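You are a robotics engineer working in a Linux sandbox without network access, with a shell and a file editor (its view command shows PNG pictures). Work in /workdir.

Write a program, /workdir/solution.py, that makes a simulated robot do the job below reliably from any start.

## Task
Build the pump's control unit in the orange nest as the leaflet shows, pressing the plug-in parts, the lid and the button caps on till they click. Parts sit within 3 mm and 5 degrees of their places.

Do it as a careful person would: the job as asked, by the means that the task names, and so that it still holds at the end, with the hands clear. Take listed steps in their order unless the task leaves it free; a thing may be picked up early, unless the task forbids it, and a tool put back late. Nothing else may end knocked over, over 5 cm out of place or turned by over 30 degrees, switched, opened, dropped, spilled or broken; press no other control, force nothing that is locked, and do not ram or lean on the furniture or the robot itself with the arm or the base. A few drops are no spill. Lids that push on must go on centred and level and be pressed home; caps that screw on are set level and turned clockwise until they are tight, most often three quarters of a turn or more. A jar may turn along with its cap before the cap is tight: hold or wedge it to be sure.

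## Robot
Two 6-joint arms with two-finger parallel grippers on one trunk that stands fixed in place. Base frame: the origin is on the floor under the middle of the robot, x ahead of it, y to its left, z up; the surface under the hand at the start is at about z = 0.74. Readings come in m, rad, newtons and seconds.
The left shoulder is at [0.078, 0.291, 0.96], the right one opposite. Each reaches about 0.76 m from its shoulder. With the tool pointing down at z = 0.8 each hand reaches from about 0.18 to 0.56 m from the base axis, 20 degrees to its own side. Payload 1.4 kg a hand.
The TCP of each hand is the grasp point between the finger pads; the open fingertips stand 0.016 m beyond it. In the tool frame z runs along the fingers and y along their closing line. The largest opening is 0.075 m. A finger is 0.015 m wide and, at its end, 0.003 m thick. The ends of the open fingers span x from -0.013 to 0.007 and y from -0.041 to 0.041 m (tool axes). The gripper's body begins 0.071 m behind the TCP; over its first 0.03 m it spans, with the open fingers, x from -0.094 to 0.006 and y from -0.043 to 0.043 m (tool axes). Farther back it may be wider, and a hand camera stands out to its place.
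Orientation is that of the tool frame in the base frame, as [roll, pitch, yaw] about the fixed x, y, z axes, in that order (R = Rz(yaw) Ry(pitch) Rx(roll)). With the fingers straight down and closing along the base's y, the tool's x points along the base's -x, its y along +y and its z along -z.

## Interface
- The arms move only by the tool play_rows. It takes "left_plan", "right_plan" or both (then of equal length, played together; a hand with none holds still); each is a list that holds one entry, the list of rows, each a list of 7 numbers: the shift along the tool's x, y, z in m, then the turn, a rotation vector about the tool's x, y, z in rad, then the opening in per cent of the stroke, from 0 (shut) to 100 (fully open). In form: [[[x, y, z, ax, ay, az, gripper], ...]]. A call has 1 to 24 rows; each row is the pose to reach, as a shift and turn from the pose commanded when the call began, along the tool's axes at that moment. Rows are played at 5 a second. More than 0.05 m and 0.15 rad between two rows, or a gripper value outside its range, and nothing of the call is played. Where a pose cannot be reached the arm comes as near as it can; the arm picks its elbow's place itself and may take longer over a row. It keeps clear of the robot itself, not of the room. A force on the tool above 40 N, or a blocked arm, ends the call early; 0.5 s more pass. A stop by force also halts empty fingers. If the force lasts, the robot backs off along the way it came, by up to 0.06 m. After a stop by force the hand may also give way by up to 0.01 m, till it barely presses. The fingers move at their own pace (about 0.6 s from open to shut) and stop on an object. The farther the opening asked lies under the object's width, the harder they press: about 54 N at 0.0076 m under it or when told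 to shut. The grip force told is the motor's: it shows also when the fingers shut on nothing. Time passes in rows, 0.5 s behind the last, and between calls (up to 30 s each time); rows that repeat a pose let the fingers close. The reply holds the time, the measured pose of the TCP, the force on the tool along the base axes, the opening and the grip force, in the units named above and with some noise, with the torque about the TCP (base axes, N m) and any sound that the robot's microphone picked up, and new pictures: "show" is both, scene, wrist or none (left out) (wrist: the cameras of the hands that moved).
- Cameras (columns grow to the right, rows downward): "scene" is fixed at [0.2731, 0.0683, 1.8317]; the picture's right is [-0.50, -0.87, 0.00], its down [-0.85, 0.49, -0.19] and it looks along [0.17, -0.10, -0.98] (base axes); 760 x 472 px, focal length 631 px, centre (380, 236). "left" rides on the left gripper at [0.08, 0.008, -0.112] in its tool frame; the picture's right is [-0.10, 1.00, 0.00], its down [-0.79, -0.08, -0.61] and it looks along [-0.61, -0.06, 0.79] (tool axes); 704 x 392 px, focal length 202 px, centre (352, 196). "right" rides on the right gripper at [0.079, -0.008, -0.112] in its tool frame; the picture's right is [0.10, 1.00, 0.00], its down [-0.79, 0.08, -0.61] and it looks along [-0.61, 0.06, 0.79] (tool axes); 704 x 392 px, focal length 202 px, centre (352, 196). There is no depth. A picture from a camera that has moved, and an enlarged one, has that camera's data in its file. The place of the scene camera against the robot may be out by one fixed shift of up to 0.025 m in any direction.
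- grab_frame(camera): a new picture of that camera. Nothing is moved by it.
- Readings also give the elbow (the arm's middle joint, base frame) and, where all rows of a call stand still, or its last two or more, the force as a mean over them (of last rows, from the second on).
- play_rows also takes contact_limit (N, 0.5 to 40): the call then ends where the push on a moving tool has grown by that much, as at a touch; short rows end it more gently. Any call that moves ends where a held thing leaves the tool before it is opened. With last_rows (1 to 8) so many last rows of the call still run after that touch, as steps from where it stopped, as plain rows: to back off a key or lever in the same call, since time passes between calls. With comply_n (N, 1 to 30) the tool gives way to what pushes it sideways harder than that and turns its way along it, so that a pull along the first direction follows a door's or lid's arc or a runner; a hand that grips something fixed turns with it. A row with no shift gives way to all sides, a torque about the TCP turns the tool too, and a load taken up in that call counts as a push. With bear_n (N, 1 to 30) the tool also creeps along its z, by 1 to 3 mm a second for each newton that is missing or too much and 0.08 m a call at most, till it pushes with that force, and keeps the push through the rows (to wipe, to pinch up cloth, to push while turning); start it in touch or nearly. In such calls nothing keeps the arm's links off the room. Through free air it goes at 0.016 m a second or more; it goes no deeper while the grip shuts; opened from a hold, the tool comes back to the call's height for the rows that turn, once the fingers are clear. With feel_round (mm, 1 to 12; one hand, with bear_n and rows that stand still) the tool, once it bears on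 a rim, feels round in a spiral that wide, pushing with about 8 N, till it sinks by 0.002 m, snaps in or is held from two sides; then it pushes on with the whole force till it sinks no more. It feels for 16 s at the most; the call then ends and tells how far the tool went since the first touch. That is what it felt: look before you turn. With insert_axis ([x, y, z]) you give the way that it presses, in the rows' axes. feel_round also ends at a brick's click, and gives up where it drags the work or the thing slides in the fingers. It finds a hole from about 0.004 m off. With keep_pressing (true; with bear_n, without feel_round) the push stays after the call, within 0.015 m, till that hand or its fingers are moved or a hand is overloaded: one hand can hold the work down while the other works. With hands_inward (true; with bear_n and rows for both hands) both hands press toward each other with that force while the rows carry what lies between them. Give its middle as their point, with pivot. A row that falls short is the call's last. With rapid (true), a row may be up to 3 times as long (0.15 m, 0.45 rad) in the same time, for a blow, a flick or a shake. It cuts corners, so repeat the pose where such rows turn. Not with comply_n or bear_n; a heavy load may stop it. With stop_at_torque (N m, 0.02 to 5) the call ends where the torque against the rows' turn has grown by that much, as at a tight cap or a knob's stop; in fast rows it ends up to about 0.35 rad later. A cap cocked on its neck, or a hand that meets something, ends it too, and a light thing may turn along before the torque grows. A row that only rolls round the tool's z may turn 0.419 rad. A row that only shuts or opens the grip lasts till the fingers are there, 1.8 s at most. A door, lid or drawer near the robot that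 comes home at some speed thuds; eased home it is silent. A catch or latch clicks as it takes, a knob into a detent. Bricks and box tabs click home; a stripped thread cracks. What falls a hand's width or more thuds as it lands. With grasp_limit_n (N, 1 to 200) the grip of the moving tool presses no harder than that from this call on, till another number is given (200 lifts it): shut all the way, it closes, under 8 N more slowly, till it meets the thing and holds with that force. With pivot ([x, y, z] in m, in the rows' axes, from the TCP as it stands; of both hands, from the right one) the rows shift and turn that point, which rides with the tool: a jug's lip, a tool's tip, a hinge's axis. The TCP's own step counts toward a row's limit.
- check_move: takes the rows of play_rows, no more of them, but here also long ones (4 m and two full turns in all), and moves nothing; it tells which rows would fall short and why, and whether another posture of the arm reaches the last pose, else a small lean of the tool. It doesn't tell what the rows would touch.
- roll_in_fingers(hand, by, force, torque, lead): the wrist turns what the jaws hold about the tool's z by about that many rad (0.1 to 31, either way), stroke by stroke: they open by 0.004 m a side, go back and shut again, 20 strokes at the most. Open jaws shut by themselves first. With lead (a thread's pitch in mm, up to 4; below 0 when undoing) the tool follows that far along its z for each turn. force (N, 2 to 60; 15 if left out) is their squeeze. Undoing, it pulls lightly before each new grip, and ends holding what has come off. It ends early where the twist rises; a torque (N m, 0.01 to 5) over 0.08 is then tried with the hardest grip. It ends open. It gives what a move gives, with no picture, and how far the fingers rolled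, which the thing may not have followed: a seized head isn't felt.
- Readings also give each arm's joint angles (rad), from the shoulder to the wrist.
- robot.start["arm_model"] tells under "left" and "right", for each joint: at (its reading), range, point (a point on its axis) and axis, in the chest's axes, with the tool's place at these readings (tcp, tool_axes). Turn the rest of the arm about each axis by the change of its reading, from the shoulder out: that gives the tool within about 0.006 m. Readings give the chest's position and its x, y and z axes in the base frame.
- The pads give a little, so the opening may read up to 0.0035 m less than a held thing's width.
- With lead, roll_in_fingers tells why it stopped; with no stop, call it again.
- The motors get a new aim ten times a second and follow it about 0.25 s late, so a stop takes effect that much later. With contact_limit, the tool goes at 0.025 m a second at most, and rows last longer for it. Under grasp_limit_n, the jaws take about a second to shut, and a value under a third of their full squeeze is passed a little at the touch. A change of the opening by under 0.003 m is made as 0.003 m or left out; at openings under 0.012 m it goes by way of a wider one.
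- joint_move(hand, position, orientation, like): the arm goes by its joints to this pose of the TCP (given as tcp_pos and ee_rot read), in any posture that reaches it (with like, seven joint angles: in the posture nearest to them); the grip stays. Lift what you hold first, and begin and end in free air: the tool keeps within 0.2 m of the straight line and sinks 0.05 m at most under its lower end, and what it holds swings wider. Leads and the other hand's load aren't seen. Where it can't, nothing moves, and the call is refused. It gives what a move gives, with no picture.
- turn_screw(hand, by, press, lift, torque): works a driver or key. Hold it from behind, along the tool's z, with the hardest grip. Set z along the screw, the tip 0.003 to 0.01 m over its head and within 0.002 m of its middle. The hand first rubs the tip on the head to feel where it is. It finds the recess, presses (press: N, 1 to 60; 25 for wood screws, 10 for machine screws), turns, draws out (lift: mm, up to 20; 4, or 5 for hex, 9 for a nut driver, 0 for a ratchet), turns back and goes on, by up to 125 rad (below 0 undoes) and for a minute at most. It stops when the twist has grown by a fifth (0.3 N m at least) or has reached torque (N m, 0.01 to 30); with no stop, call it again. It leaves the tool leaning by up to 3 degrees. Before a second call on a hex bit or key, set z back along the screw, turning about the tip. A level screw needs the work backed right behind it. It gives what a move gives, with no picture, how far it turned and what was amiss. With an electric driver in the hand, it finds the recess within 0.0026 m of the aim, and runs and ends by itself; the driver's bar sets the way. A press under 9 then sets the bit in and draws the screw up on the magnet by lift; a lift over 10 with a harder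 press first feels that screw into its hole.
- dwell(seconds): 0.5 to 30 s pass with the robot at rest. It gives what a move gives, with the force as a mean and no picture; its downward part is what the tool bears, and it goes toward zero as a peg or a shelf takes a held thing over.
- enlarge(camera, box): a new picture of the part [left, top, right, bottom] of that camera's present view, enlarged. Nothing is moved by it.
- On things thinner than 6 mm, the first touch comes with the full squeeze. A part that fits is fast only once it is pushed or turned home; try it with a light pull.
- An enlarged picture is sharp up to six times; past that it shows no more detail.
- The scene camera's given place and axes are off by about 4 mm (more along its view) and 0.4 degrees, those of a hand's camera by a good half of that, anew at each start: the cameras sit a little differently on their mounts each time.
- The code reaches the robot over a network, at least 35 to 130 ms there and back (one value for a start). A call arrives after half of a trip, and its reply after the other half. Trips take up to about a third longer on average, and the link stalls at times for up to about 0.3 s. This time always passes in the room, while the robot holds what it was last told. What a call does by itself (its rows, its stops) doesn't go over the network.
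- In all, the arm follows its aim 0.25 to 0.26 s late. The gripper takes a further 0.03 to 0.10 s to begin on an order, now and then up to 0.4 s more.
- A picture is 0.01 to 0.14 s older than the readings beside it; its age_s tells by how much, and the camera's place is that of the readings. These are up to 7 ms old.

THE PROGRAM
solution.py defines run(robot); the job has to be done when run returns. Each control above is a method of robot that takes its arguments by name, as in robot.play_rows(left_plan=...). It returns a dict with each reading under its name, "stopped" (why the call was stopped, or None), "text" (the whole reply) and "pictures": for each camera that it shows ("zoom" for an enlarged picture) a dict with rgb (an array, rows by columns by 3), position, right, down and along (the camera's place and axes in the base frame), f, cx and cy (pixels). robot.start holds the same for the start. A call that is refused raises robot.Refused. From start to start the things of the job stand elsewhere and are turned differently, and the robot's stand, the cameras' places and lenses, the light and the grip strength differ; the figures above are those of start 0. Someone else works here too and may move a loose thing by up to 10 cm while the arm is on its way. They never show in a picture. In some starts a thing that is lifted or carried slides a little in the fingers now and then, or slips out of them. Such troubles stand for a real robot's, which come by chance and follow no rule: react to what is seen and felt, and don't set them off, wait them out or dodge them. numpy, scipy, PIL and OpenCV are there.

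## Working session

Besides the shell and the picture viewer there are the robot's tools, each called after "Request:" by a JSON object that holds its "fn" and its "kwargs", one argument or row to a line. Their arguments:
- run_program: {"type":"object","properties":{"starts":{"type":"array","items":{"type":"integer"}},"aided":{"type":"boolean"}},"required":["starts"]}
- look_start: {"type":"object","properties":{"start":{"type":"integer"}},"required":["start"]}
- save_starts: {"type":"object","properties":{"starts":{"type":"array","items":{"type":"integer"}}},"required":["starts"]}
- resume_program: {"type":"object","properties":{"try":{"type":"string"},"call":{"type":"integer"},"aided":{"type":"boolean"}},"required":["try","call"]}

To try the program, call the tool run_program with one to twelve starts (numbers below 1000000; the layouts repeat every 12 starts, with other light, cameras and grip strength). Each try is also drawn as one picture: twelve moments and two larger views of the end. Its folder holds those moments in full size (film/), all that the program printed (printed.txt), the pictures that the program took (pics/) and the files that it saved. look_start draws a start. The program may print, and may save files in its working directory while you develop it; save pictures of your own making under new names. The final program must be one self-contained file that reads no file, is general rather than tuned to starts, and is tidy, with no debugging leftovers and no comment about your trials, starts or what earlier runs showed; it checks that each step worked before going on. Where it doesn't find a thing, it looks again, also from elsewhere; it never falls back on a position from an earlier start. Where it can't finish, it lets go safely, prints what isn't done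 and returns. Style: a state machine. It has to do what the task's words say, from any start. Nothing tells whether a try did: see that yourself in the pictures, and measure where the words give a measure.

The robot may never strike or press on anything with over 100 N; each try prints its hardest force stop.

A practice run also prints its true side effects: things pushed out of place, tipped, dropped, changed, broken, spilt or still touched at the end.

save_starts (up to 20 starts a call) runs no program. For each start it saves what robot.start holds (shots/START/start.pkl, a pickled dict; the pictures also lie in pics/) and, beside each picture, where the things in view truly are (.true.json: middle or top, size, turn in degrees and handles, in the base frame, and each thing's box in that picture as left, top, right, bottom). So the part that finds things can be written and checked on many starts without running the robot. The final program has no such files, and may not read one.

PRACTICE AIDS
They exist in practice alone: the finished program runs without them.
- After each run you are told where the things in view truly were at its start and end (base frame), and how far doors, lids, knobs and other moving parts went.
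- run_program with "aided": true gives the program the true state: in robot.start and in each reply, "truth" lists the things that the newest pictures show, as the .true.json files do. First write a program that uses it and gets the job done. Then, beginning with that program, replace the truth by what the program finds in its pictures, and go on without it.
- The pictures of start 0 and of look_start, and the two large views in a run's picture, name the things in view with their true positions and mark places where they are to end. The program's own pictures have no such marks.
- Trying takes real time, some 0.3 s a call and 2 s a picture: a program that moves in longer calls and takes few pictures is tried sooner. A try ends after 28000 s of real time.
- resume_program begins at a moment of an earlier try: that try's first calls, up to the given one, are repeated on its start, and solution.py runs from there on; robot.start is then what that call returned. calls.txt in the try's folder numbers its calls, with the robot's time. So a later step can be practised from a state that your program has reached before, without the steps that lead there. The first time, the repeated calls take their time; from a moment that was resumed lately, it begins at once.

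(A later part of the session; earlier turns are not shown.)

```bash
cd /workdir && cat src/5_arm.py src/6_plan.py
```

```text
# ---------------------------------------------------------------- the arm's geometry
# Joint angles: azimuth, shoulder, elbow, wrist pitch, wrist roll, spin.

SIDE = {'left': 1, 'right': -1}
DOWN = np.diag([-1.0, 1, -1])
LOWEST = np.array([-2.5, -1.5, 0.42, -1.536, -1.536, -2.059])
HIGHEST = np.array([2.5, 2.059, 3.0, 1.536, 1.536, 2.059])
AXES = [2, 1, 1, 1, 0, 2]
STIFFNESS = np.array([80, 80, 80, 11, 11, 11])
STICTION = np.array([0.24, 0.65, 0.45, 0.33, 0.32, 0.38]) * DEG
SCATTER = np.array([0.09, 0.15, 0.3, 0.19, 0.1, 0.1]) * DEG
SHAKEN = np.array([1, 0, 0, 1, 1, 1])
UPPER_ARM, FOREARM, WRIST, HAND = 0.264, (0.245, 0.06), 0.074, np.array([0.044, 0, 0.1663])
CAMERA = np.array([0.0795, 0, -0.1127])
WIDEST = 0.075


def shoulder(side):
    return np.array([0.06, 0.3 * side, 0.96])


def links(side, q):
    """The frames of the six joints and of the tool."""
    steps = (pose(rot('z', q[0]), shoulder(side)),
             pose(rot('y', q[1]), (0.02, 0, 0)),
             pose(rot('y', q[2] - math.pi / 2), (0, 0, UPPER_ARM)),
             pose(rot('y', q[3] - math.pi / 2), (FOREARM[0], 0, FOREARM[1])),
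             pose(rot('x', q[4]), (0, 0, -WRIST)),
             pose(rot('z', q[5])),
             pose(DOWN, DOWN @ HAND))
    return list(itertools.accumulate(steps, np.matmul))


def jacobian(side, q, point):
    frames = links(side, q)[:6]
    axes = np.array([T[:3, k] for T, k in zip(frames, AXES)])
    return np.c_[np.cross(axes, point - np.array([T[:3, 3] for T in frames])), axes].T


def joints_for(side, T):
    """The joint angles for tool poses; the elbow is straight where they are out of reach."""
    x, z = -T[..., :3, 0], T[..., :3, 2]
    wrist = T[..., :3, 3] - T[..., :3, :3] @ HAND - shoulder(side)
    azimuth = np.arctan2(wrist[..., 1], wrist[..., 0])
    out = np.stack([np.cos(azimuth), np.sin(azimuth), 0 * azimuth], -1)
    pitch = np.arctan2(-(z * out).sum(-1), -z[..., 2])
    roll = np.arcsin(np.clip((z * np.cross(UP, out)).sum(-1), -1, 1))
    ahead = np.cos(pitch)[..., None] * out - np.sin(pitch)[..., None] * UP
    spin = np.arctan2((x * np.cross(ahead, z)).sum(-1), (x * ahead).sum(-1))
    r = (wrist * out).sum(-1) - 0.02 + WRIST * np.sin(pitch)
    h = wrist[..., 2] + WRIST * np.cos(pitch)
    lower = math.hypot(*FOREARM)
    bend = np.arccos(np.clip((r * r + h * h - UPPER_ARM ** 2 - lower ** 2) / (2 * UPPER_ARM * lower), -1, 1))
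    lean = np.arctan2(r, h) - np.arctan2(lower * np.sin(bend), UPPER_ARM + lower * np.cos(bend))
    elbow = bend + math.atan2(FOREARM[1], FOREARM[0])
    return np.stack([azimuth, lean, elbow, pitch + math.pi - lean - elbow, roll, spin], -1)


def room(q):
    return np.minimum(q - LOWEST, HIGHEST - q)


def strain(q):
    """0 for an easy posture, more near the joints' ends, infinite at them."""
    return np.where(room(q).min(-1) > 0.08, (ramp(room(q), 0.4, 0.08) ** 2).sum(-1), np.inf)


def gripper_solids(width):
    solids = [Block('hidden', (-94, 8), (-width / MM / 2 - 28, width / MM / 2 + 28), (-72, -49)),
              Block('hidden', (-94, 8), (-58, 58), (-101, -72))]
    sections = ((-50, -68, 3, 24), (-11.4, -30, 1.1, 7.8), (15.7, -7, 0.58, 2.95))
    for s in (-1, 1):
        for (z0, back0, in0, out0), (z1, back1, in1, out1) in zip(sections, sections[1:]):
            y = sorted(s * (width / MM / 2 + d) for d in (in0, out0))
            solids.append(Block('finger', (back0, 5.5), y, (z0, z1),
                                flare=(back0 - back1, 0, *(in0 - in1, out1 - out0)[::s])))
    return solids


def hull_points():
    """Points on the shut gripper: x, y, z, the side that they move to as it opens, and the room that they need."""
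    def line(a, b, step):
        return np.linspace(a, b, int(np.linalg.norm(np.subtract(a, b)) / step) + 2)

    def box(x, y, z):
        return np.array(np.meshgrid(line(*x, 18), line(*y, 18), z)).reshape(3, -1).T

    finger = [line((-10, y, 15.7), (5.5, y, 15.7), 4) for y in (0.3, 3)]
    for sections in (((5.5, 3, 15.7), (5.5, 7.8, -11), (5.5, 25, -52), (5.5, 25, -71)),
                     ((-10, 3, 15.7), (-32, 7.8, -11), (-72, 25, -52), (-94, 25, -71)),
                     ((5.5, 0.3, 15.7), (5.5, 1, -25)), ((-10, 0.3, 15.7), (-45, 1, -25))):
        finger += [line(a, b, 5 if a[2] > 0 else 9)[1:] for a, b in zip(sections, sections[1:])]
    finger = np.concatenate(finger)
    body = np.concatenate([box((-94, -94), (-50, 50), (-71, -101)), box((6, 6), (-50, 50), (-71, -101)),
                           box((66, 94), (-22, 22), (-99, -128))])
    points = np.concatenate([finger, finger * [1, -1, 1], body])
    sides = np.repeat([1, -1, 0], [len(finger), len(finger), len(body)])
    margins = 1.5 + 5 * ramp(np.hypot(points[:, 0], points[:, 2] - 15.7), 12, 110)
    return points * MM, sides, margins * MM


HULL, HULL_SIDES, HULL_MARGINS = hull_points()


def hull(opening):
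    return HULL + np.outer(HULL_SIDES, (0, opening / 2, 0))


def camera_mount(side):
    return pose(rot('z', (90 + 5.6 * side) * DEG) @ rot('x', -37.75 * DEG), CAMERA + (0, 0.0078 * side, 0))


def camera_pose(shot):
    R = np.array([shot['right'], shot['down'], shot['along']]).T
    return pose(Rotation.from_matrix(R).as_matrix(), shot['position'])


# ---------------------------------------------------------------- moving an arm

class Interrupted(Exception):
    """The robot ended a move early."""


def row_length(twist):
    """The size of a step, in rows of a comfortable length."""
    return np.maximum(np.linalg.norm(twist[..., :3], axis=-1) / 0.04, np.linalg.norm(twist[..., 3:], axis=-1) / 0.125)


class Arm:
    """One arm with its camera. Joint angles are as the motors read them; poses are true ones."""

    def __init__(self, robot, hand):
        self.robot, self.hand, self.side = robot, hand, SIDE[hand]
        self.offsets = np.zeros(6)
        self.mount = self.seen_mount = camera_mount(self.side)
        self.gain = np.ones(3, np.float32)
        self.opening, self.load, self.heard = WIDEST, np.zeros((0, 3)), ''
        self.read(robot.start)
        self.aim, self.bias = self.q, np.zeros(6)

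    def read(self, reply):
        """Takes the joint angles from their own readings and from the tool's, which is finer."""
        T = pose(Rotation.from_euler('xyz', reply[self.hand + '_ee_rot']).as_matrix(), reply[self.hand + '_tcp_pos'])
        a, s = reply[self.hand + '_joint angles'], self.side
        q = np.array([-s * a[0], a[1], a[3], a[4], s * (a[5] - math.pi / 2), s * a[6]])
        now, weight = links(s, q)[6], np.repeat([7, 1], 3)
        J = jacobian(s, q, T[:3, 3]) * weight[:, None]
        error = np.r_[T[:3, 3] - now[:3, 3], to_twist(T @ inv(now))[3:]] * weight
        self.q = q + np.linalg.solve(J.T @ J + np.eye(6), J.T @ error)
        self.width = reply[self.hand + '_gripper_width']

    def tool(self, q=None):
        return links(self.side, (self.q if q is None else q) + self.offsets)[6]

    def joints(self, T):
        return joints_for(self.side, T) - self.offsets

    def fingers(self):
        return gripper_solids(self.width), self.tool()

    # -------- pictures

    def develop(self, shot):
        self.q = joints_for(self.side, camera_pose(shot) @ inv(camera_mount(self.side)))
        return Picture(shot['rgb'] * self.gain, self.tool() @ self.mount, shot['f'], shot['cx'], shot['cy'])

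    def frame(self):
        return self.develop(self.robot.grab_frame(camera=self.hand)['pictures'][self.hand])

    def zoom(self, points, margin):
        """An enlarged picture round these points."""
        shot = self.robot.start['pictures'][self.hand]
        whole = Picture(shot['rgb'], self.tool() @ self.mount, shot['f'], shot['cx'], shot['cy'])
        uv, pad = whole.project(points), margin / whole.grain(points)[:, None]
        low, high = (uv - pad).min(0), (uv + pad).max(0)
        size = whole.size * np.clip(((high - low) / whole.size).max(), 1 / 6, 1)
        corner = np.clip((low + high - size) / 2, 0, whole.size - size)
        box = [int(round(v)) for v in (*corner, *(corner + size))]
        return self.develop(self.robot.enlarge(camera=self.hand, box=box)['pictures']['zoom'])

    # -------- plain moves

    def jump(self, q):
        """Goes to a posture by the robot's own joint move, which also tells us what it is commanded to."""
        T, s = links(self.side, q)[6], self.side
        like = [-s * q[0], q[1], 0, q[2], q[3], math.pi / 2 + s * q[4], s * q[5]]
        self.read(self.robot.joint_move(hand=self.hand, position=T[:3, 3].tolist(), like=[float(v) for v in like],
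                                        orientation=Rotation.from_matrix(T[:3, :3]).as_euler('xyz').tolist()))
        self.aim = q

    def play(self, path, **options):
        """Commands these postures, a row each, or more where a step is too long for one."""
        ahead = [self.aim]
        for q in path:
            step = to_twist(inv(links(self.side, ahead[-1])[6]) @ links(self.side, q)[6])
            ahead += list(np.linspace(ahead[-1], q, 2 + int(row_length(step) / 1.1))[1:])
        del ahead[0]
        while ahead:
            start = inv(links(self.side, self.aim)[6])
            rows = np.array([to_twist(start @ links(self.side, q)[6]) for q in ahead[:24]])
            count = 1 + int(np.cumprod(row_length(np.diff(rows, axis=0)) < 1.18).sum())
            plan = [[*row.tolist(), float(100 * self.opening / WIDEST)] for row in rows[:count]]
            reply = self.robot.play_rows(**{self.hand + '_plan': [plan]}, **options)
            self.aim, ahead = ahead[count - 1], ahead[count:]
            self.heard += reply['text']
            self.read(reply)
            if reply['stopped']:
                self.jump(self.raised(self.q, 0.01))
                raise Interrupted(reply['stopped'])

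    def glide(self, waypoints, pace=1.0):
        """Follows straight lines in joint space, with a gentle start and end."""
        path = np.clip([self.aim, *waypoints], LOWEST - (0, 0, 0.1, 0, 0, 0), HIGHEST)
        path = np.concatenate([path[:1]] + [np.linspace(a, b, 7)[1:] for a, b in zip(path, path[1:])])
        tools = [links(self.side, q)[6] for q in path]
        steps = np.array([to_twist(inv(a) @ b) for a, b in zip(tools, tools[1:])])
        along = np.r_[0, np.cumsum(row_length(steps) + 1e-6)]
        count = math.ceil(along[-1] / pace) + 2
        k = np.arange(count)
        speed = np.minimum(np.minimum(k + 1, count - k) / 3, 1)
        marks = np.cumsum(speed) / speed.sum() * along[-1]
        self.play(np.array([np.interp(np.r_[marks, along[-1]], along, joint) for joint in path.T]).T)

    def grip(self, opening):
        self.opening = min(opening, WIDEST)
        self.play([self.aim] * 4)

    def raised(self, q, by):
        """The posture that much higher, leaning outward if the arm needs it."""
        T = shifted(self.tool(q), by * UP)
        lean = 2 * DEG * np.array([math.sin(q[0]), -math.cos(q[0]), 0])
        for k in range(30):
            higher = self.joints(turned(T, k * lean, T[:3, 3]))
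            if room(higher).min() > min(0.04, room(q).min() - 0.01):
                return higher
        return q - np.array([0, 2.5, 0, 0, 0, 0]) * by

    def above(self, q, level):
        """The posture raised till the gripper and its load are above a level."""
        points = np.concatenate([hull(self.opening), self.load])
        for _ in range(3):
            short = level - apply(self.tool(q), points)[:, 2].min()
            if short > MM:
                q = self.raised(q, short)
        return q

    def go(self, q, pace=1.0, via=()):
        """Glides to a posture, commanding as much more as friction will hold back."""
        before = via[-1] if len(via) else self.q
        self.glide([*via, q + self.bias + STICTION * np.clip((q - before) / (0.5 * DEG), -1, 1)], pace)

    def go_straight(self, q, pace=0.4):
        a, b = self.tool(), self.tool(q)
        way = to_twist(inv(a) @ b)
        via = [self.joints(a @ from_twist(way * part)) for part in (0.25, 0.5, 0.75)]
        self.go(q, pace, [step for step in via if room(step).min() > -0.05])

    def lift(self, level):
        higher = self.above(self.q, level)
        if self.tool(higher)[2, 3] > self.tool()[2, 3] + 6 * MM:
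            self.go_straight(higher)

    def travel(self, q, level):
        """Goes to above a posture, keeping above a level on the way."""
        self.lift(level)
        path = [self.above(step, level) for step in np.linspace(self.q, self.above(q, level), 7)[1:]]
        self.go(path[-1], 1.0, path[:-1])

    # -------- fine moves

    def settle(self, goal, point, tolerance, axes=np.eye(3), tries=12):
        """Brings a point of the tool to its place at the goal in spite of the joints' stick and slip.

        tolerance is three shifts in mm along `axes` and three turns in degrees. Every joint that
        moves lands a little at random, so each try moves only those that are worth it. The light
        joints get there with a fading shake, which leaves them in the middle of their friction."""
        scale = np.block([[axes.T, np.zeros((3, 3))], [np.zeros((3, 3)), np.eye(3)]])
        scale /= (np.array(tolerance) * np.repeat([MM, DEG], 3))[:, None]
        choices = np.array(list(itertools.product((0, 1), repeat=6)))[1:]
        extra = np.zeros(6)
        for _ in range(tries):
            T = self.tool()
            error = scale @ np.r_[apply(goal, point) - apply(T, point), to_twist(goal @ inv(T))[3:]]
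            if error @ error < 1:
                return True
            J = scale @ jacobian(self.side, self.q + self.offsets, apply(T, point))
            steps = np.linalg.pinv(J * choices[:, None]) @ error * choices
            left = ((error - steps @ J.T) ** 2).sum(1)
            scatter = choices @ ((J * SCATTER) ** 2).sum(0)
            step = steps[np.argmin(np.where(left < 0.6, left + 0.3 * scatter, 1e3 + left))]
            before, way = self.q, np.sign(step)
            push, shake = way * STICTION * (1 - SHAKEN), way * STICTION * SHAKEN
            aim = before + self.bias + step + push + way * extra
            self.play([aim + size * shake for size in (3, -3, 2.5, -2, 1.5, -1, 0)])
            moved = ((self.q - before) * way > 0.1 * DEG) | (shake != 0)
            self.bias += 0.35 * moved * (aim - self.q - push - self.bias)
            extra = np.where(moved | (step == 0), 0, extra + 0.1 * DEG)
        return False

    def swung(self, T, point, by):
        """The tool pose reached from T by the shoulder joint alone when a point of the tool has risen by that much."""
        q = self.joints(T)
        rate = jacobian(self.side, q + self.offsets, apply(T, point))[2, 1]
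        return self.tool(q + np.array([0, by / rate, 0, 0, 0, 0]))

    def lower(self, point, by):
        """Lowers a point of the tool by the shoulder joint alone, so that the others stay where they are."""
        aim = self.q + self.bias
        aim[1] += self.joints(self.swung(self.tool(), point, -by))[1] - self.q[1] + STICTION[1]
        self.play(np.linspace(self.aim, aim, 7)[[1, 2, 3, 4, 5, 6, 6]])

    def press(self, point, force, pace=0.15):
        """Pushes straight down at a point of the tool, by commanding what the soft joints will give."""
        J = jacobian(self.side, self.q + self.offsets, apply(self.tool(), point))
        self.glide([self.q + self.bias - force * J[2] / STIFFNESS], pace)


# ---------------------------------------------------------------- planning

PAD = np.array([-0.002, 0, 0.009])
WIDER_TO_PICK, WIDER_TO_RELEASE = 0.015, 0.009
REGRIP_COST = 2.5


def furniture(nest, points):
    """Heights over the bench to keep above: the leaflet and cartons behind the nest, and the robot's stand."""
    x, y, _ = np.moveaxis(apply(inv(nest), points), -1, 0)
    leaflet = np.clip(2.2 * (y - 0.185), 0, 0.3) * (np.abs(x) < 0.24)
    return np.maximum(leaflet, np.maximum(0.16 * (y > 0.26), 0.02 * (points[..., 0] < 0.19)))


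def bench_grid(cell):
    x, y = np.meshgrid(np.arange(0.1, 0.9, cell), np.arange(-0.75, 0.75, cell), indexing='ij')
    return np.stack([x, y, np.full(x.shape, BENCH)], -1)


class Relief:
    """The height of everything on the bench, in cells of a millimetre."""

    GRID = bench_grid(MM)

    def __init__(self, nest, bodies):
        self.exact = (BENCH + furniture(nest, self.GRID)).astype(np.float32)
        for solids, T in bodies:
            corners = apply(T, corners_of(solids))
            (i0, j0), (i1, j1) = self.cell(corners.min(0)), self.cell(corners.max(0))
            cells = self.GRID[i0:i1 + 1, j0:j1 + 1]
            eye = T[:3, 3] + 100 * UP
            rays = unit(cells.reshape(-1, 3) - eye)
            heights = (eye[2] + rays[:, 2] * cast([(solids, T)], eye, rays)[0]).reshape(cells.shape[:2])
            self.exact[i0:i1 + 1, j0:j1 + 1] = np.maximum(self.exact[i0:i1 + 1, j0:j1 + 1], heights)
        self.grown = np.array([cv2.dilate(self.exact, cv2.getStructuringElement(cv2.MORPH_ELLIPSE, (n, n)))
                               for n in (5, 15)])

    def cell(self, points):
        index = np.rint((points[..., :2] - self.GRID[0, 0, :2]) / MM).astype(int)
        return np.clip(index, 0, np.array(self.exact.shape) - 1)

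    def clearance(self, tools, openings):
        """The least spare room under the fingertips, and under the rest of the gripper."""
        far = HULL_MARGINS > 3.5 * MM
        tips, rest = np.empty((2, len(tools)))
        for first in range(0, len(tools), 2000):
            some = slice(first, first + 2000)
            T = tools[some]
            points = HULL @ T[:, :3, :3].transpose(0, 2, 1) + T[:, None, :3, 3]
            points += HULL_SIDES[:, None] * (T[:, :3, 1] * openings[some, None] / 2)[:, None]
            index = self.cell(points)
            gap = points[..., 2] - HULL_MARGINS - self.grown[far.astype(int), index[..., 0], index[..., 1]]
            tips[some], rest[some] = gap[:, ~far].min(1), gap[:, far].min(1)
        return tips, rest

    def free_spots(self, radius):
        """A clear spot on the bench for the left hand, one for both and one for the right."""
        free = cv2.distanceTransform((self.exact < BENCH + MM).astype(np.uint8), cv2.DIST_L2, 5)[::10, ::10] * MM
        cells, spots = self.GRID[::10, ::10], []
        for wish in ((0.37, 0.3, BENCH), (0.34, 0, BENCH), (0.37, -0.3, BENCH)):
            merit = np.minimum(free - radius, 0.09) - 0.3 * np.linalg.norm(cells - wish, axis=-1) - (free < radius + 0.015)
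            spots.append(cells[np.unravel_index(merit.argmax(), merit.shape)])
        return spots


@functools.cache
def grips_for(kind):
    """Ways to hold a part: tool poses in its frame, widths and costs.

    For each direction of the fingers it keeps the firmest pinches that stay clear of two
    floors at once, a floor being the bench in one of the part's rests or one of its levels."""
    pad = np.array([(x, 0, z) for z in np.arange(0, 15.7, 1.5) for x in np.arange(4.75, -7 - 0.85 * (15.7 - z), -1.5)]) * MM
    floors = [(rest @ pose(rot('z', half)))[2] for rest in kind.rests for half in (0, math.pi)]
    floors = np.array(floors + [(0, 0, 1, -level) for level in kind.levels])
    pairs = np.array(list(itertools.combinations_with_replacement(range(len(floors)), 2)))
    tools, widths, costs = [], [], []
    for axis, middle, size in kind.holds:
        middle, size = np.array(middle) * MM, np.array(size) * MM
        closing, a, b = np.roll(np.eye(3), -axis, axis=0)
        along_a, along_b = (np.linspace(-1, 1, 15) * (size @ e / 2 + 2 * MM) for e in (a, b))
        offsets = (along_a[:, None, None] * a + along_b[:, None] * b).reshape(-1, 3)
        for angle, flip in itertools.product(np.arange(0, 360, 5) * DEG, (1, -1)):
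            z = math.cos(angle) * a + math.sin(angle) * b
            R = np.c_[np.cross(flip * closing, z), flip * closing, z]
            touch = offsets[:, None] + (pad - PAD) @ R.T
            inside = (np.abs(touch) <= size / 2).all(2)
            count = np.maximum(inside.sum(1), 1)
            off_centre = np.linalg.norm((touch * inside[..., None]).sum(1), axis=1) / count
            cost = np.where(count >= (15 if kind.round else 22), 35 / count + off_centre / 0.015, np.inf)
            tcp = middle + offsets - R @ PAD
            lowest = (hull(size[axis] + WIDER_TO_PICK) @ R.T @ floors[:, :3].T - HULL_MARGINS[:, None]).min(0)
            clear = (tcp @ floors[:, :3].T + floors[:, 3] + lowest > 0.2 * MM).T
            table = np.where(clear[pairs[:, 0]] & clear[pairs[:, 1]], cost, np.inf)
            for k in set(table.argmin(1)[np.isfinite(table.min(1))]):
                tools.append(pose(R, tcp[k]))
                widths.append(size[axis])
                costs.append(cost[k])
    return np.array(tools), np.array(widths), np.array(costs)


def effort(arm, tools, openings, relief):
    """How awkward tool poses are for an arm: infinite where it can't reach them or would touch something."""
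    cost = strain(arm.joints(tools))
    some = np.flatnonzero(np.isfinite(cost))
    tips, rest = relief.clearance(tools[some], openings[some])
    cost[some] += np.where(np.minimum(tips, rest) >= 0, 1.5 * ramp(rest, 0.012, 0) ** 2, np.inf)
    cost[some] += 1.5 * (room(arm.joints(shifted(tools[some], 0.03 * UP))).min(1) < 0.04)
    return cost + 0.5 * (np.arccos(np.clip(-tools[:, 2, 2], -1, 1)) / (45 * DEG)) ** 2


class Step:
    """One carry: the arm and grip, the part's pose at each end, and whether it ends at the seat."""

    def __init__(self, arm, grip, width, source, target, final):
        self.arm, self.grip, self.width = arm, grip, width
        self.source, self.target, self.final = source, target, final


def plan_step(kind, source, seat, arms, relief, relief_with_part, holding=None):
    """The first carry of the cheapest series that brings a part to its seat, or None.

    holding is a Step whose grip is made already."""
    grips, widths, firmness = grips_for(kind)
    if holding:
        grips, widths, firmness = np.r_[grips, [holding.grip]], np.r_[widths, holding.width], np.r_[firmness, 0.5]

    def survey(poses, wider, relief, inserting=False):
        """For part poses that rest alike: the costs by pose, arm and grip, and which turn gives them."""
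        up = (poses[0] @ kind.turns[:, None] @ grips)[..., 2, :]
        low = up[..., 3] + (up[..., :3] @ HULL[::7].T).min(-1)
        turn, grip = np.nonzero((np.abs(up[..., 1]) < 0.2) & (up[..., 2] < -0.4) & (low > BENCH))
        tools = (poses[:, None] @ kind.turns[turn] @ grips[grip]).reshape(-1, 4, 4)
        openings = np.tile(np.minimum(widths[grip] + wider, WIDEST), len(poses))
        extra = 0.0
        if inserting:
            tilt, sight = np.arccos(np.clip(-tools[:, 2, :3] @ np.array([UP, unit(PAD - CAMERA)]).T, -1, 1)).T
            extra = 2 * (tilt / (45 * DEG)) ** 2 + 1.5 * (sight / (70 * DEG)) ** 2
        costs = np.full((len(poses), len(arms), len(kind.turns), len(grips)), np.inf, np.float32)
        for k, arm in enumerate(arms):
            costs[:, k, turn, grip] = (effort(arm, tools, openings, relief) + extra).reshape(len(poses), -1)
        return costs.min(2), costs.argmin(2)

    if holding:
        start, start_turn = np.full((1, len(arms), len(grips)), np.inf), np.zeros((1, len(arms), len(grips)), int)
        start[0, arms.index(holding.arm), -1] = 0
    else:
        start, start_turn = survey(source[None], WIDER_TO_PICK, relief_with_part)
    targets, (ends, turns) = seat[None], survey(seat[None], WIDER_TO_RELEASE, relief, True)
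    onward = np.zeros(1)
    if (start + ends + firmness).min() > (ends + firmness).min() + REGRIP_COST + 1 or np.isinf(start + ends).all():
        spots = relief.free_spots(kind.radius)
        for rest in kind.rests:
            poses = np.array([kind.placed(rest, spot, yaw) for spot in spots for yaw in kind.headings(rest, 20 * DEG)])
            costs, best = survey(poses, WIDER_TO_PICK, relief)
            targets, ends, turns = np.r_[targets, poses], np.r_[ends, costs], np.r_[turns, best]
        onward = np.r_[0, np.full(len(targets) - 1, np.inf)]
        for _ in range(4):
            carried = (ends + onward[:, None, None]).min(0) + firmness
            if holding:
                carried[:, -1] = np.inf
            onward[1:] = REGRIP_COST + (ends[1:] + carried).min((1, 2))
    total = start + firmness + ends + onward[:, None, None]
    target, arm, grip = np.unravel_index(total.argmin(), total.shape)
    if np.isinf(total[target, arm, grip]):
        return None
    return Step(arms[arm], grips[grip], widths[grip], source @ kind.turns[start_turn[0, arm, grip]],
                targets[target] @ kind.turns[turns[target, arm, grip]], target == 0)


def rested(kind, T):
    """The pose put exactly on the bench, if it is nearly so."""
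    ups = np.array([(rest @ turn)[2, :3] for rest in kind.rests for turn in kind.turns])
    up = T[:3, :3] @ ups[np.argmax(ups @ T[2, :3])]
    level = turned(T, np.cross(up, UP), apply(T, kind.middle))
    height = apply(level, kind.corners)[:, 2].min() - BENCH
    return shifted(level, -height * UP) if up[2] > math.cos(10 * DEG) and height < 6 * MM else T


def viewpoints(arm, point, distance, level, nest):
    """Postures from which the camera sees a point ahead of the fingers: joints, lines of sight and costs."""
    angles = np.array(list(itertools.product(range(-105, 106, 15), range(-40, 41, 10), range(-60, 21, 8))))
    toward = point - shoulder(arm.side)
    R = rot('z', math.atan2(toward[1], toward[0])) @ Rotation.from_euler('zxy', angles, degrees=True).as_matrix() @ DOWN
    sight = R @ rot('y', -15 * DEG)[:, 2]
    tools = np.tile(np.eye(4), (len(R), 1, 1))
    tools[:, :3, :3], tools[:, :3, 3] = R, point - distance * sight - R @ CAMERA
    q = arm.joints(tools)
    points = hull(WIDEST)[::5] @ R.transpose(0, 2, 1) + tools[:, None, :3, 3]
    floor = level if nest is None else np.maximum(level, BENCH + 0.04 + furniture(nest, points + (0.02, 0, 0)))
    good = np.isfinite(strain(q)) & (points[..., 2] > floor).all(1) & (points[..., 0] > 0.17).all(1) & (sight[:, 2] < -0.55)
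    return q[good], sight[good], strain(q[good])
```

```bash
cd /workdir && cat src/7_job.py
```

```text
# ---------------------------------------------------------------- the job

PARKED = np.array([0.55, 0.0, 1.55, 1.35, 0, 0])
SURE = 0.45


class GiveUp(Exception):
    """The job can't be finished."""


class Part:
    def __init__(self, name, kind, base, seat):
        self.name, self.kind, self.base, self.seat = name, kind, base, pose(None, np.array(seat) * MM)
        self.pose = None      # where it lies, once recognised
        self.leads = []       # where it may lie, likeliest first
        self.refuted = []     # where it was looked for in vain
        self.place = None     # its pose in the nest's frame, once built in
        self.tries = {}

    def count(self, what, limit):
        self.tries[what] = self.tries.get(what, 0) + 1
        if self.tries[what] > limit:
            raise GiveUp(f'too many {what} for the {self.name}')
        return self.tries[what]


class Job:
    """The state machine: each state is a method that returns the next state."""

    def __init__(self, robot):
        self.robot = robot
        self.arms = [Arm(robot, hand) for hand in SIDE]
        self.parts = {step[0]: Part(*step) for step in LEAFLET}
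        self.nest, self.sightings = None, []
        self.arm = self.part = self.step = self.in_hand = self.station = None

    def run(self, state):
        while state:
            try:
                state = state()
            except Interrupted as reason:
                print('move interrupted:', reason)
                state = self.recover

    # -------- what is where

    def level(self):
        """The height above which the hands travel."""
        return BENCH + (0.088 if self.parts['lid'].place is not None else 0.068)

    def built(self, nest=None):
        nest = self.nest if nest is None else nest
        return [(NEST.solids, nest)] + [(part.kind.solids, nest @ part.place)
                                        for part in self.parts.values() if part.place is not None]

    def loose(self):
        """The other parts that have been recognised on the bench."""
        return [(part.kind.solids, part.pose) for part in self.parts.values()
                if part is not self.part and part.place is None and part.pose is not None]

    def relief(self, *more):
        guessed = [([Drum('hidden', (0, 0), part.kind.radius / MM + 3, (0, part.kind.hi[2] / MM))],
                    pose(None, part.leads[0])) for part in self.parts.values()
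                   if part is not self.part and part.place is None and part.pose is None and part.leads]
        return Relief(self.nest, self.built() + self.loose() + guessed + list(more))

    def seat(self, nest):
        base = self.parts.get(self.part.base)
        return nest @ (base.place if base else np.eye(4)) @ self.part.seat

    def around(self):
        return [self.arm.fingers()] + self.built() + self.loose()

    # -------- moving to look

    def park(self, arm):
        arm.travel(PARKED * (arm.side, 1, 1, 1, 1, 1), self.level() + 0.05)

    def use(self, arm):
        if self.arm not in (None, arm):
            self.park(self.arm)
        self.arm = arm

    def view(self, point, distance, sight=-UP, arms=None, liking=None):
        """Brings a hand's camera to look at a point, as nearly along a line of sight as it easily can."""
        options = []
        for arm, further in itertools.product(arms or self.arms, (0, 0.05, 0.12)):
            q, lines, cost = viewpoints(arm, point, distance + further, self.level(), self.nest)
            cost += 8 * (1 - lines @ sight) + 15 * further + 0.5 * (self.arm is not arm)
            cost += liking(q) if liking else 0.15 * np.abs(q - arm.q).sum(1)
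            if len(q):
                options.append((cost.min(), arm, q[cost.argmin()]))
        if not options:
            return False
        _, arm, q = min(options, key=lambda option: option[0])
        self.use(arm)
        arm.opening = WIDEST
        arm.travel(q, self.level())
        return True

    def valid(self, picture):
        """The pixels in which loose parts may show."""
        mask = 1 - picture.covered(self.around() if self.nest is not None else [self.arm.fingers()])
        mask[int(0.62 * len(mask)):] = 0
        return mask

    # -------- states: getting ready

    def prepare(self):
        for arm in self.arms:
            picture = arm.develop(self.robot.start['pictures'][arm.hand])
            uv = picture.project(bench_grid(0.01)[15:60, 25:125])
            seen = picture.contains(uv) & (uv[..., 1] < 0.43 * picture.size[1])
            arm.gain = (BENCH_COLOUR / np.median(picture.sample(uv)[seen], axis=0)).astype(np.float32)
        for arm in sorted(self.arms, key=lambda arm: -arm.side * arm.q[0]):
            arm.jump(PARKED * (arm.side, 1, 1, 1, 1, 1))
        return self.calibrate

    def calibrate(self):
        """Finds each arm's joint offsets and camera mount from several views of the nest."""
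        for arm in self.arms[::-1]:
            self.find_nest(arm)
            self.find_fingers(arm)
            self.adjust()
            used = [arm.q]
            while sum(sighting[0] is arm for sighting in self.sightings) < 7 and len(used) < 12:
                def novelty(q):
                    return -6 * np.linalg.norm((q[:, None] - used) * (1.5, 1.5, 1.5, 1, 1, 0.5), axis=2).min(1)

                self.view(self.nest[:3, 3], (0.25, 0.31)[len(used) % 2], arms=[arm], liking=novelty)
                used.append(arm.q)
                picture = arm.zoom(apply(self.nest, NEST.corners), 0.015)
                for T in search(alone(NEST), [self.nest], picture, [arm.fingers()], 0.04):
                    T, share = fit(alone(NEST), T, picture, [arm.fingers()], (15, 15, 15, 3, 3, 3), 8 * MM)
                    if share > SURE:
                        self.sightings.append((arm, arm.q, inv(picture.T) @ T))
                        self.adjust()
        return self.survey

    def find_nest(self, arm):
        aims = [(x, y, BENCH) for x in (0.5, 0.4, 0.6) for y in (0.05, -0.1, 0.2)]
        for aim in ([] if self.nest is None else [self.nest[:3, 3]]) + aims:
            if self.view(np.array(aim), 0.36, arms=[arm]):
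                picture = arm.frame()
                valid = 1 - picture.covered([arm.fingers()])
                for _, point in spot(NEST, picture, bench_grid(2 * MM), valid)[:2]:
                    picture = arm.zoom(point[None], NEST.radius + 0.03)
                    T, score = recognise(NEST, np.r_[point[:2], BENCH], picture, [arm.fingers()], 0.05, (30, 30, 30, 5, 5, 20))
                    if score > SURE:
                        T = T @ NEST.turns[int(T[0, 1] < 0)]
                        self.sightings.append((arm, arm.q, inv(picture.T) @ T))
                        self.nest = T if self.nest is None else self.nest
                        return
        raise GiveUp('the nest was not found')

    def find_fingers(self, arm):
        fingers = [(gripper_solids(arm.width), np.eye(4))]
        picture = arm.zoom(apply(arm.tool(), [(0, y, z) for y in (-0.05, 0.05) for z in (0.016, -0.035)]), 0.005)
        T, share = fit(fingers, arm.tool(), picture, [], (3, 3, 3, 0.1, 0.1, 0.1), 8 * MM)
        if share > SURE:
            arm.mount = arm.seen_mount = inv(T) @ picture.T

    def adjust(self):
        """Joint offsets, camera mounts and the nest's pose that best explain all sightings of the nest."""
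        spread = np.r_[np.full(6, 2.5 * DEG), np.full(3, 0.4 * MM), np.full(3, 0.2 * DEG)]
        noise = np.repeat([0.7 * MM, 0.2 * DEG], 3)

        def take(x):
            for arm, values in zip(self.arms, x[3:].reshape(2, 12) * spread):
                arm.offsets, arm.mount = values[:6], from_twist(values[6:]) @ arm.seen_mount
            self.nest = NEST.placed(NEST.rests[0], (x[0], x[1], BENCH), x[2])

        def errors(x):
            take(x)
            misfit = np.array([to_twist(inv(self.nest) @ arm.tool(q) @ arm.mount @ seen)
                               for arm, q, seen in self.sightings]).ravel() / np.tile(noise, len(self.sightings))
            return np.r_[misfit / (1 + (misfit / 3) ** 2) ** 0.25, x[3:]]

        first = np.r_[self.nest[:2, 3], math.atan2(self.nest[1, 0], self.nest[0, 0]), np.zeros(24)]
        take(least_squares(errors, first, x_scale=np.r_[0.01, 0.01, 0.03, np.ones(24)], max_nfev=40).x)

    # -------- states: finding parts

    def survey(self):
        """Looks over the whole bench; each round does so from other places."""
        rounds = self.part.count('surveys', 4) if self.part else 0
        aside = (0, 0.12, -0.12)[rounds % 3]
        pictures = []
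        aims = ((-0.29, 0.1), (-0.29, -0.17), (0, -0.2), (0.3, -0.17), (0.3, 0.1), (0, 0.12))
        for x, y in aims:
            if self.view(apply(self.nest, (x + aside, y, -0.008)), 0.38 - 0.02 * rounds,
                         liking=lambda q: 2 * np.abs(q[:, 0] + q[:, 5])):
                pictures.append((self.arm.frame(), self.arm.fingers()))
        if self.part:
            self.part.refuted = []
        self.take_stock(pictures, [part for part in self.parts.values() if part.place is None])
        return self.look if self.part else self.next_part

    def take_stock(self, pictures, parts):
        """Updates these parts from wide pictures: the large ones are recognised, the small ones get leads."""
        grid = bench_grid(2 * MM)
        for part in parts:
            part.pose = None
        for part in sorted(parts, key=lambda part: -part.kind.radius):
            found = []
            known = self.built() + [(other.kind.solids, other.pose) for other in self.parts.values()
                                    if other.place is None and other.pose is not None]
            for picture, fingers in pictures:
                valid = 1 - picture.covered([fingers] + known)
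                valid[int(0.62 * len(valid)):] = 0
                found += [(strength, np.r_[point[:2], BENCH], picture, fingers)
                          for strength, point in spot(part.kind, picture, grid, valid)
                          if furniture(self.nest, point) == 0 and picture.grain(point) < 3 * MM]
            found.sort(key=lambda lead: -lead[0])
            part.leads = []
            for _, point, _, _ in found:
                if all(np.linalg.norm(point - other) > 0.02 for other in part.leads + part.refuted):
                    part.leads.append(point)
            del part.leads[4:]
            for _, point, picture, fingers in found[:3] if part.kind.large else []:
                T, score = recognise(part.kind, point, picture, [fingers] + known, 0.04)
                if score > SURE:
                    part.pose = rested(part.kind, T)
                    break
        first, second = (part for part in self.parts.values() if part.kind is WHITE_CAP)
        if first in parts and second in parts:
            second.leads = second.leads[1:] + second.leads[:1]

    def next_part(self):
        self.part = next((part for part in self.parts.values() if part.place is None), None)
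        if self.part is None:
            return self.finish
        return self.look if self.part.pose is None else self.plan

    def look(self):
        """Follows the part's best lead with a close look."""
        part, kind = self.part, self.part.kind
        if not part.leads:
            return self.survey
        part.count('looks', 30)
        point = part.leads.pop(0)
        if not self.view(point, 0.3 if kind.large else 0.23):
            return self.look
        picture = self.arm.zoom(point[None], kind.radius + 0.02)
        T, score = recognise(kind, point, picture, self.around(), 0.025)
        if score < SURE:
            part.refuted.append(point)
            elsewhere = part.leads
            self.take_stock([(self.arm.frame(), self.arm.fingers())], [part])
            part.leads = part.leads[:1] + elsewhere
            return self.look if part.pose is None else self.plan
        part.pose, part.refuted = rested(kind, T), []
        return self.plan if self.top_known(picture) else self.look_for_top

    def top_known(self, picture):
        """Turns the part's pose end for end if its marks say so; tells whether they say anything."""
        part, kind = self.part, self.part.kind
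        if not len(kind.marks):
            return True
        other = part.pose @ turned(np.eye(4), (0, math.pi, 0), kind.middle)
        evidence = marks_seen(kind, part.pose, picture, self.around()) - marks_seen(kind, other, picture, self.around())
        if evidence < 0:
            part.pose = other
        return abs(evidence) > 0.6

    def look_for_top(self):
        part, kind = self.part, self.part.kind
        middle = apply(part.pose, kind.middle)
        end = part.pose[:3, 2] * np.sign(part.pose[:3, 2] @ (middle - shoulder(self.arm.side)))
        for way in (1, -1):
            if self.view(middle, 0.21, unit(0.8 * way * end * (1, 1, 0) - UP)):
                picture = self.find_again()
                if picture is None:
                    return self.lost
                if self.top_known(picture):
                    break
        return self.plan

    def find_again(self):
        """Refines the pose of the part where it was last seen; returns the picture, or None if it isn't there."""
        part, kind = self.part, self.part.kind
        picture = self.arm.zoom(apply(part.pose, kind.corners), 0.012)
        guesses = [turned(part.pose, UP * angle * DEG, apply(part.pose, kind.middle)) for angle in (0, -6, 6, -14, 14)]
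        best = (0, None)
        for T in [part.pose] + search(alone(kind), guesses, picture, self.around(), 0.012)[:2]:
            T, share = fit_part(kind, T, picture, self.around(), (6, 6, 2, 0.7, 0.7, 10), 3 * MM)
            score = share * ramp(colour_match(kind, T, picture, self.around()), 0.1, 0.4)
            best = max(best, (score, T), key=lambda found: found[0])
        if best[0] < SURE:
            return None
        part.pose = best[1]
        return picture

    def lost(self):
        """The part isn't where it should be: look for it round about."""
        part = self.part
        point = np.r_[apply(part.pose, part.kind.middle)[:2], BENCH]
        self.arm.load, self.in_hand, part.pose, part.refuted = np.zeros((0, 3)), None, None, []
        part.leads = [point]
        if self.view(point, 0.36):
            self.take_stock([(self.arm.frame(), self.arm.fingers())], [part])
            part.leads.sort(key=lambda lead: np.linalg.norm(lead - point) > 0.13)
        return self.look if part.pose is None else self.plan

    # -------- states: fetching

    def plan(self):
        part = self.part
        part.count('plans', 16)
        source = rested(part.kind, part.pose)
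        self.step = plan_step(part.kind, source, self.seat(self.nest), self.arms, self.relief(),
                              self.relief((part.kind.solids, source)))
        if self.step is None:
            raise GiveUp(f'no way to grip the {part.name}')
        part.pose = self.step.source
        return self.pick

    def pick(self):
        part, step, arm = self.part, self.step, self.step.arm
        self.use(arm)
        arm.opening = WIDEST
        arm.travel(arm.joints(step.source @ step.grip), self.level())
        if self.find_again() is None:
            return self.lost
        change = to_twist(inv(step.source) @ part.pose)
        if np.linalg.norm(change[:3]) > 6 * MM or np.linalg.norm(change[3:]) > 8 * DEG:
            return self.plan
        goal = part.pose @ step.grip
        arm.opening = min(step.width + WIDER_TO_PICK, WIDEST)
        arm.go_straight(arm.joints(shifted(goal, 0.02 * UP)), 0.6)
        arm.settle(shifted(goal, 0.02 * UP), PAD, (2, 2, 4, 1.5, 1.5, 1.5), tries=3)
        arm.go_straight(arm.joints(goal), 0.2)
        arm.settle(goal, PAD, (1.5, 1.5, 1.2, 1.5, 1.5, 2))
        before = arm.tool()
        arm.grip(0)
        if not -4.5 * MM < arm.width - step.width < 2 * MM:
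            arm.grip(step.width + WIDER_TO_PICK)
            arm.lift(self.level())
            return self.lost
        off = to_twist(inv(before) @ part.pose @ step.grip)
        self.in_hand = from_twist(off * (1, 0, 1, 0, 1, 0)) @ inv(step.grip)
        arm.load = apply(self.in_hand, part.kind.corners)
        arm.go_straight(arm.raised(arm.q, 0.02), 0.25)
        return self.carry

    def held(self):
        return self.arm.tool() @ self.in_hand

    def see_held(self, picture, others, doubt=(2.5, 0.7, 2.5, 1, 3, 1)):
        """Measures how the part sits in the fingers; False if it isn't there."""
        kind, arm = self.part.kind, self.arm
        others = [arm.fingers()] + others
        axes = arm.tool()[:3, :3]
        T, share = fit(alone(kind), self.held(), picture, others, doubt, 3 * MM, axes)
        if share < SURE + 0.15:
            guesses = [turned(self.held(), axes[:, 1] * angle * DEG, apply(arm.tool(), PAD)) for angle in range(-30, 31, 6)]
            for guess in search(alone(kind), guesses, picture, others, 0.012)[:3]:
                T, share = max((T, share), fit(alone(kind), guess, picture, others, (6, 2, 6, 3, 10, 3), 3 * MM, axes),
                               key=lambda found: found[1])
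        if share < SURE - 0.1:
            return False
        self.in_hand = inv(arm.tool()) @ T
        arm.load = apply(self.in_hand, kind.corners)
        return True

    def carry(self):
        step, arm = self.step, self.arm
        arm.travel(arm.joints(step.target @ inv(self.in_hand)), self.level())
        picture = arm.zoom(apply(self.held(), self.part.kind.corners), 0.008)
        if arm.width < step.width - 4.5 * MM or not self.see_held(picture, self.built() + self.loose()):
            return self.recover
        return self.align if step.final else self.set_down

    def set_down(self):
        part, step, arm = self.part, self.step, self.arm
        goal = step.target @ inv(self.in_hand)
        foot = apply(inv(goal), np.r_[apply(step.target, part.kind.middle)[:2], BENCH])
        hover = arm.swung(goal, foot, 5 * MM)
        arm.go_straight(arm.joints(hover), 0.4)
        arm.settle(hover, foot, (6, 6, 2.5, 0.9, 0.9, 3))
        arm.lower(foot, 10 * MM)
        self.let_go(foot, WIDER_TO_PICK + 4 * MM)
        part.pose = rested(part.kind, part.pose)
        return self.plan

    def let_go(self, foot, wider):
        arm = self.arm
        arm.press(foot, 0.5, 0.3)
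        self.part.pose = self.held()
        arm.grip(self.step.width + wider)
        arm.load, self.in_hand = np.zeros((0, 3)), None
        arm.go_straight(arm.raised(arm.q, 0.025), 0.25)
        arm.lift(self.level())

    def recover(self):
        """After a stop, or with nothing in the fingers: find out where the part is."""
        if self.part is None:
            raise GiveUp('a move was stopped')
        self.part.count('stops', 6)
        if self.in_hand is not None:
            self.part.pose = self.held()
        self.arm.grip(WIDEST)
        self.arm.load, self.in_hand = np.zeros((0, 3)), None
        self.arm.lift(self.level())
        return self.look if self.part.pose is None else self.lost

    # -------- states: building in

    def see_station(self, picture, held, doubt, reach):
        """Measures the nest with what is built into it, as it shows from the present posture."""
        base = self.parts.get(self.part.base)
        carriers = [part for part in (self.parts['case'], base) if part and part.place is not None]
        group = alone(NEST) + [(part.kind.solids, part.place) for part in dict.fromkeys(carriers)]
        others = [self.arm.fingers(), *held] + [(part.kind.solids, self.station @ part.place) for part in self.parts.values()
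                                                if part.place is not None and part not in carriers]
        T, share = fit(group, self.station, picture, others, doubt, reach)
        if share > SURE - 0.15:
            self.station = T
        return share > SURE - 0.15

    def measure_fit(self, first):
        """Measures the held part and its seat in one picture; returns the part's goal."""
        kind, arm = self.part.kind, self.arm
        points = np.r_[apply(self.held(), kind.corners), apply(self.seat(self.station), kind.corners)]
        picture = arm.zoom(points, 0.025)
        self.see_station(picture, [(kind.solids, self.held())], (3, 3, 2, 0.4, 0.4, 0.7), (5 if first else 2.5) * MM)
        if not first and not self.see_held(picture, self.built(self.station), (1, 0.5, 1, 0.5, 1.5, 0.5)):
            return None
        seat = self.seat(self.station)
        turn = inv(seat) @ self.held()
        if kind.round:
            return seat @ pose(rot('z', math.atan2(turn[1, 0], turn[0, 0])))
        return seat @ kind.turns[np.argmax(kind.turns[:, 0, 0] * turn[0, 0])]

    def align(self):
        """Brings the part just over its seat and lowers it; again if it comes down on the rim."""
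        part, kind, arm = self.part, self.part.kind, self.arm
        self.station = self.nest
        target = self.measure_fit(True)
        lever = max(kind.radius / MM, 20) * DEG
        for attempt in range(8):
            for shot in range(4):
                goal = shifted(target, (kind.entry - MM) * UP) @ inv(self.in_hand)
                foot = self.in_hand[:3, 3]
                hover = arm.swung(goal, foot, 5 * MM)
                path = unit(apply(hover, foot) - apply(goal, foot))
                across = unit(np.cross(path, (1, 0, 0)))
                axes = np.c_[across, np.cross(path, across), path]
                if shot == 0:
                    arm.go_straight(arm.joints(hover), 0.3)
                tolerance = (0.45, 0.45, 1.8, 1, 1, 10 if kind.round else 0.4 / lever)
                arm.settle(hover, foot, tolerance, axes, 16)
                target = self.measure_fit(False)
                if target is None:
                    return self.recover
                off = to_twist(inv(target) @ arm.swung(arm.tool(), self.in_hand[:3, 3], target[2, 3] + kind.entry - MM - self.held()[2, 3]) @ self.in_hand)
                print(f'   off {np.round(off[:3] / MM, 2)} {np.round(off[3:] / DEG, 2)} gap {(self.held()[2, 3] - target[2, 3] - kind.entry) / MM:.1f}')
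                if np.hypot(*off[:2]) < 0.7 * MM and abs(off[5]) * kind.radius < 0.7 * MM:
                    break
            arm.heard = ''
            foot = self.in_hand[:3, 3]
            arm.lower(foot, self.held()[2, 3] - target[2, 3] - kind.entry + 12 * MM)
            self.report('lowered', target)
            arm.press(foot, 6)
            self.report('6 N', target)
            if self.held()[2, 3] - target[2, 3] < kind.entry - 2 * MM:
                self.step.target = target
                return self.press
            arm.press(foot, 0.5)
        raise GiveUp(f'the {part.name} does not go in')

    def report(self, what, target):
        off = to_twist(inv(target) @ self.held())
        print('  ', what, np.round(off[:3] / MM, 2), np.round(off[3:] / DEG, 2), [line for line in self.arm.heard.split('\n') if 'sound' in line or 'click' in line])

    def press(self):
        arm, foot = self.arm, self.in_hand[:3, 3]
        for force in (12, 18, 25, 33) if self.part.kind.clicks else (10,):
            if 'click' in arm.heard:
                break
            arm.press(foot, force)
            self.report(f'{force} N', self.step.target)
        self.let_go(foot, WIDER_TO_RELEASE)
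        return self.check

    def check(self):
        part, kind, arm = self.part, self.part.kind, self.arm
        arm.grip(WIDEST)
        picture = arm.zoom(apply(part.pose, kind.corners), 0.03)
        self.see_station(picture, [(kind.solids, part.pose)], (3, 3, 2, 0.4, 0.4, 0.7), 3 * MM)
        seat = self.seat(self.station)
        T, share = fit(alone(kind), seat, picture, [arm.fingers()] + self.built(self.station), (2, 2, 3, 2, 2, 3), 3 * MM)
        off = to_twist(inv(seat) @ T)
        print(f'{part.name}: check', np.round(off[:3] / MM, 2), np.round(off[3:] / DEG, 2), round(share, 2))
        part.place = inv(self.station) @ seat
        if kind.large:
            part.place = part.place @ from_twist(off * (1, 1, 0, 0, 0, 1))
        return self.next_part

    def finish(self):
        self.park(self.arm)
        print('the control unit is built')


def run(robot):
    job = Job(robot)
    try:
        job.run(job.prepare)
    except GiveUp as reason:
        print('gave up:', reason)
```

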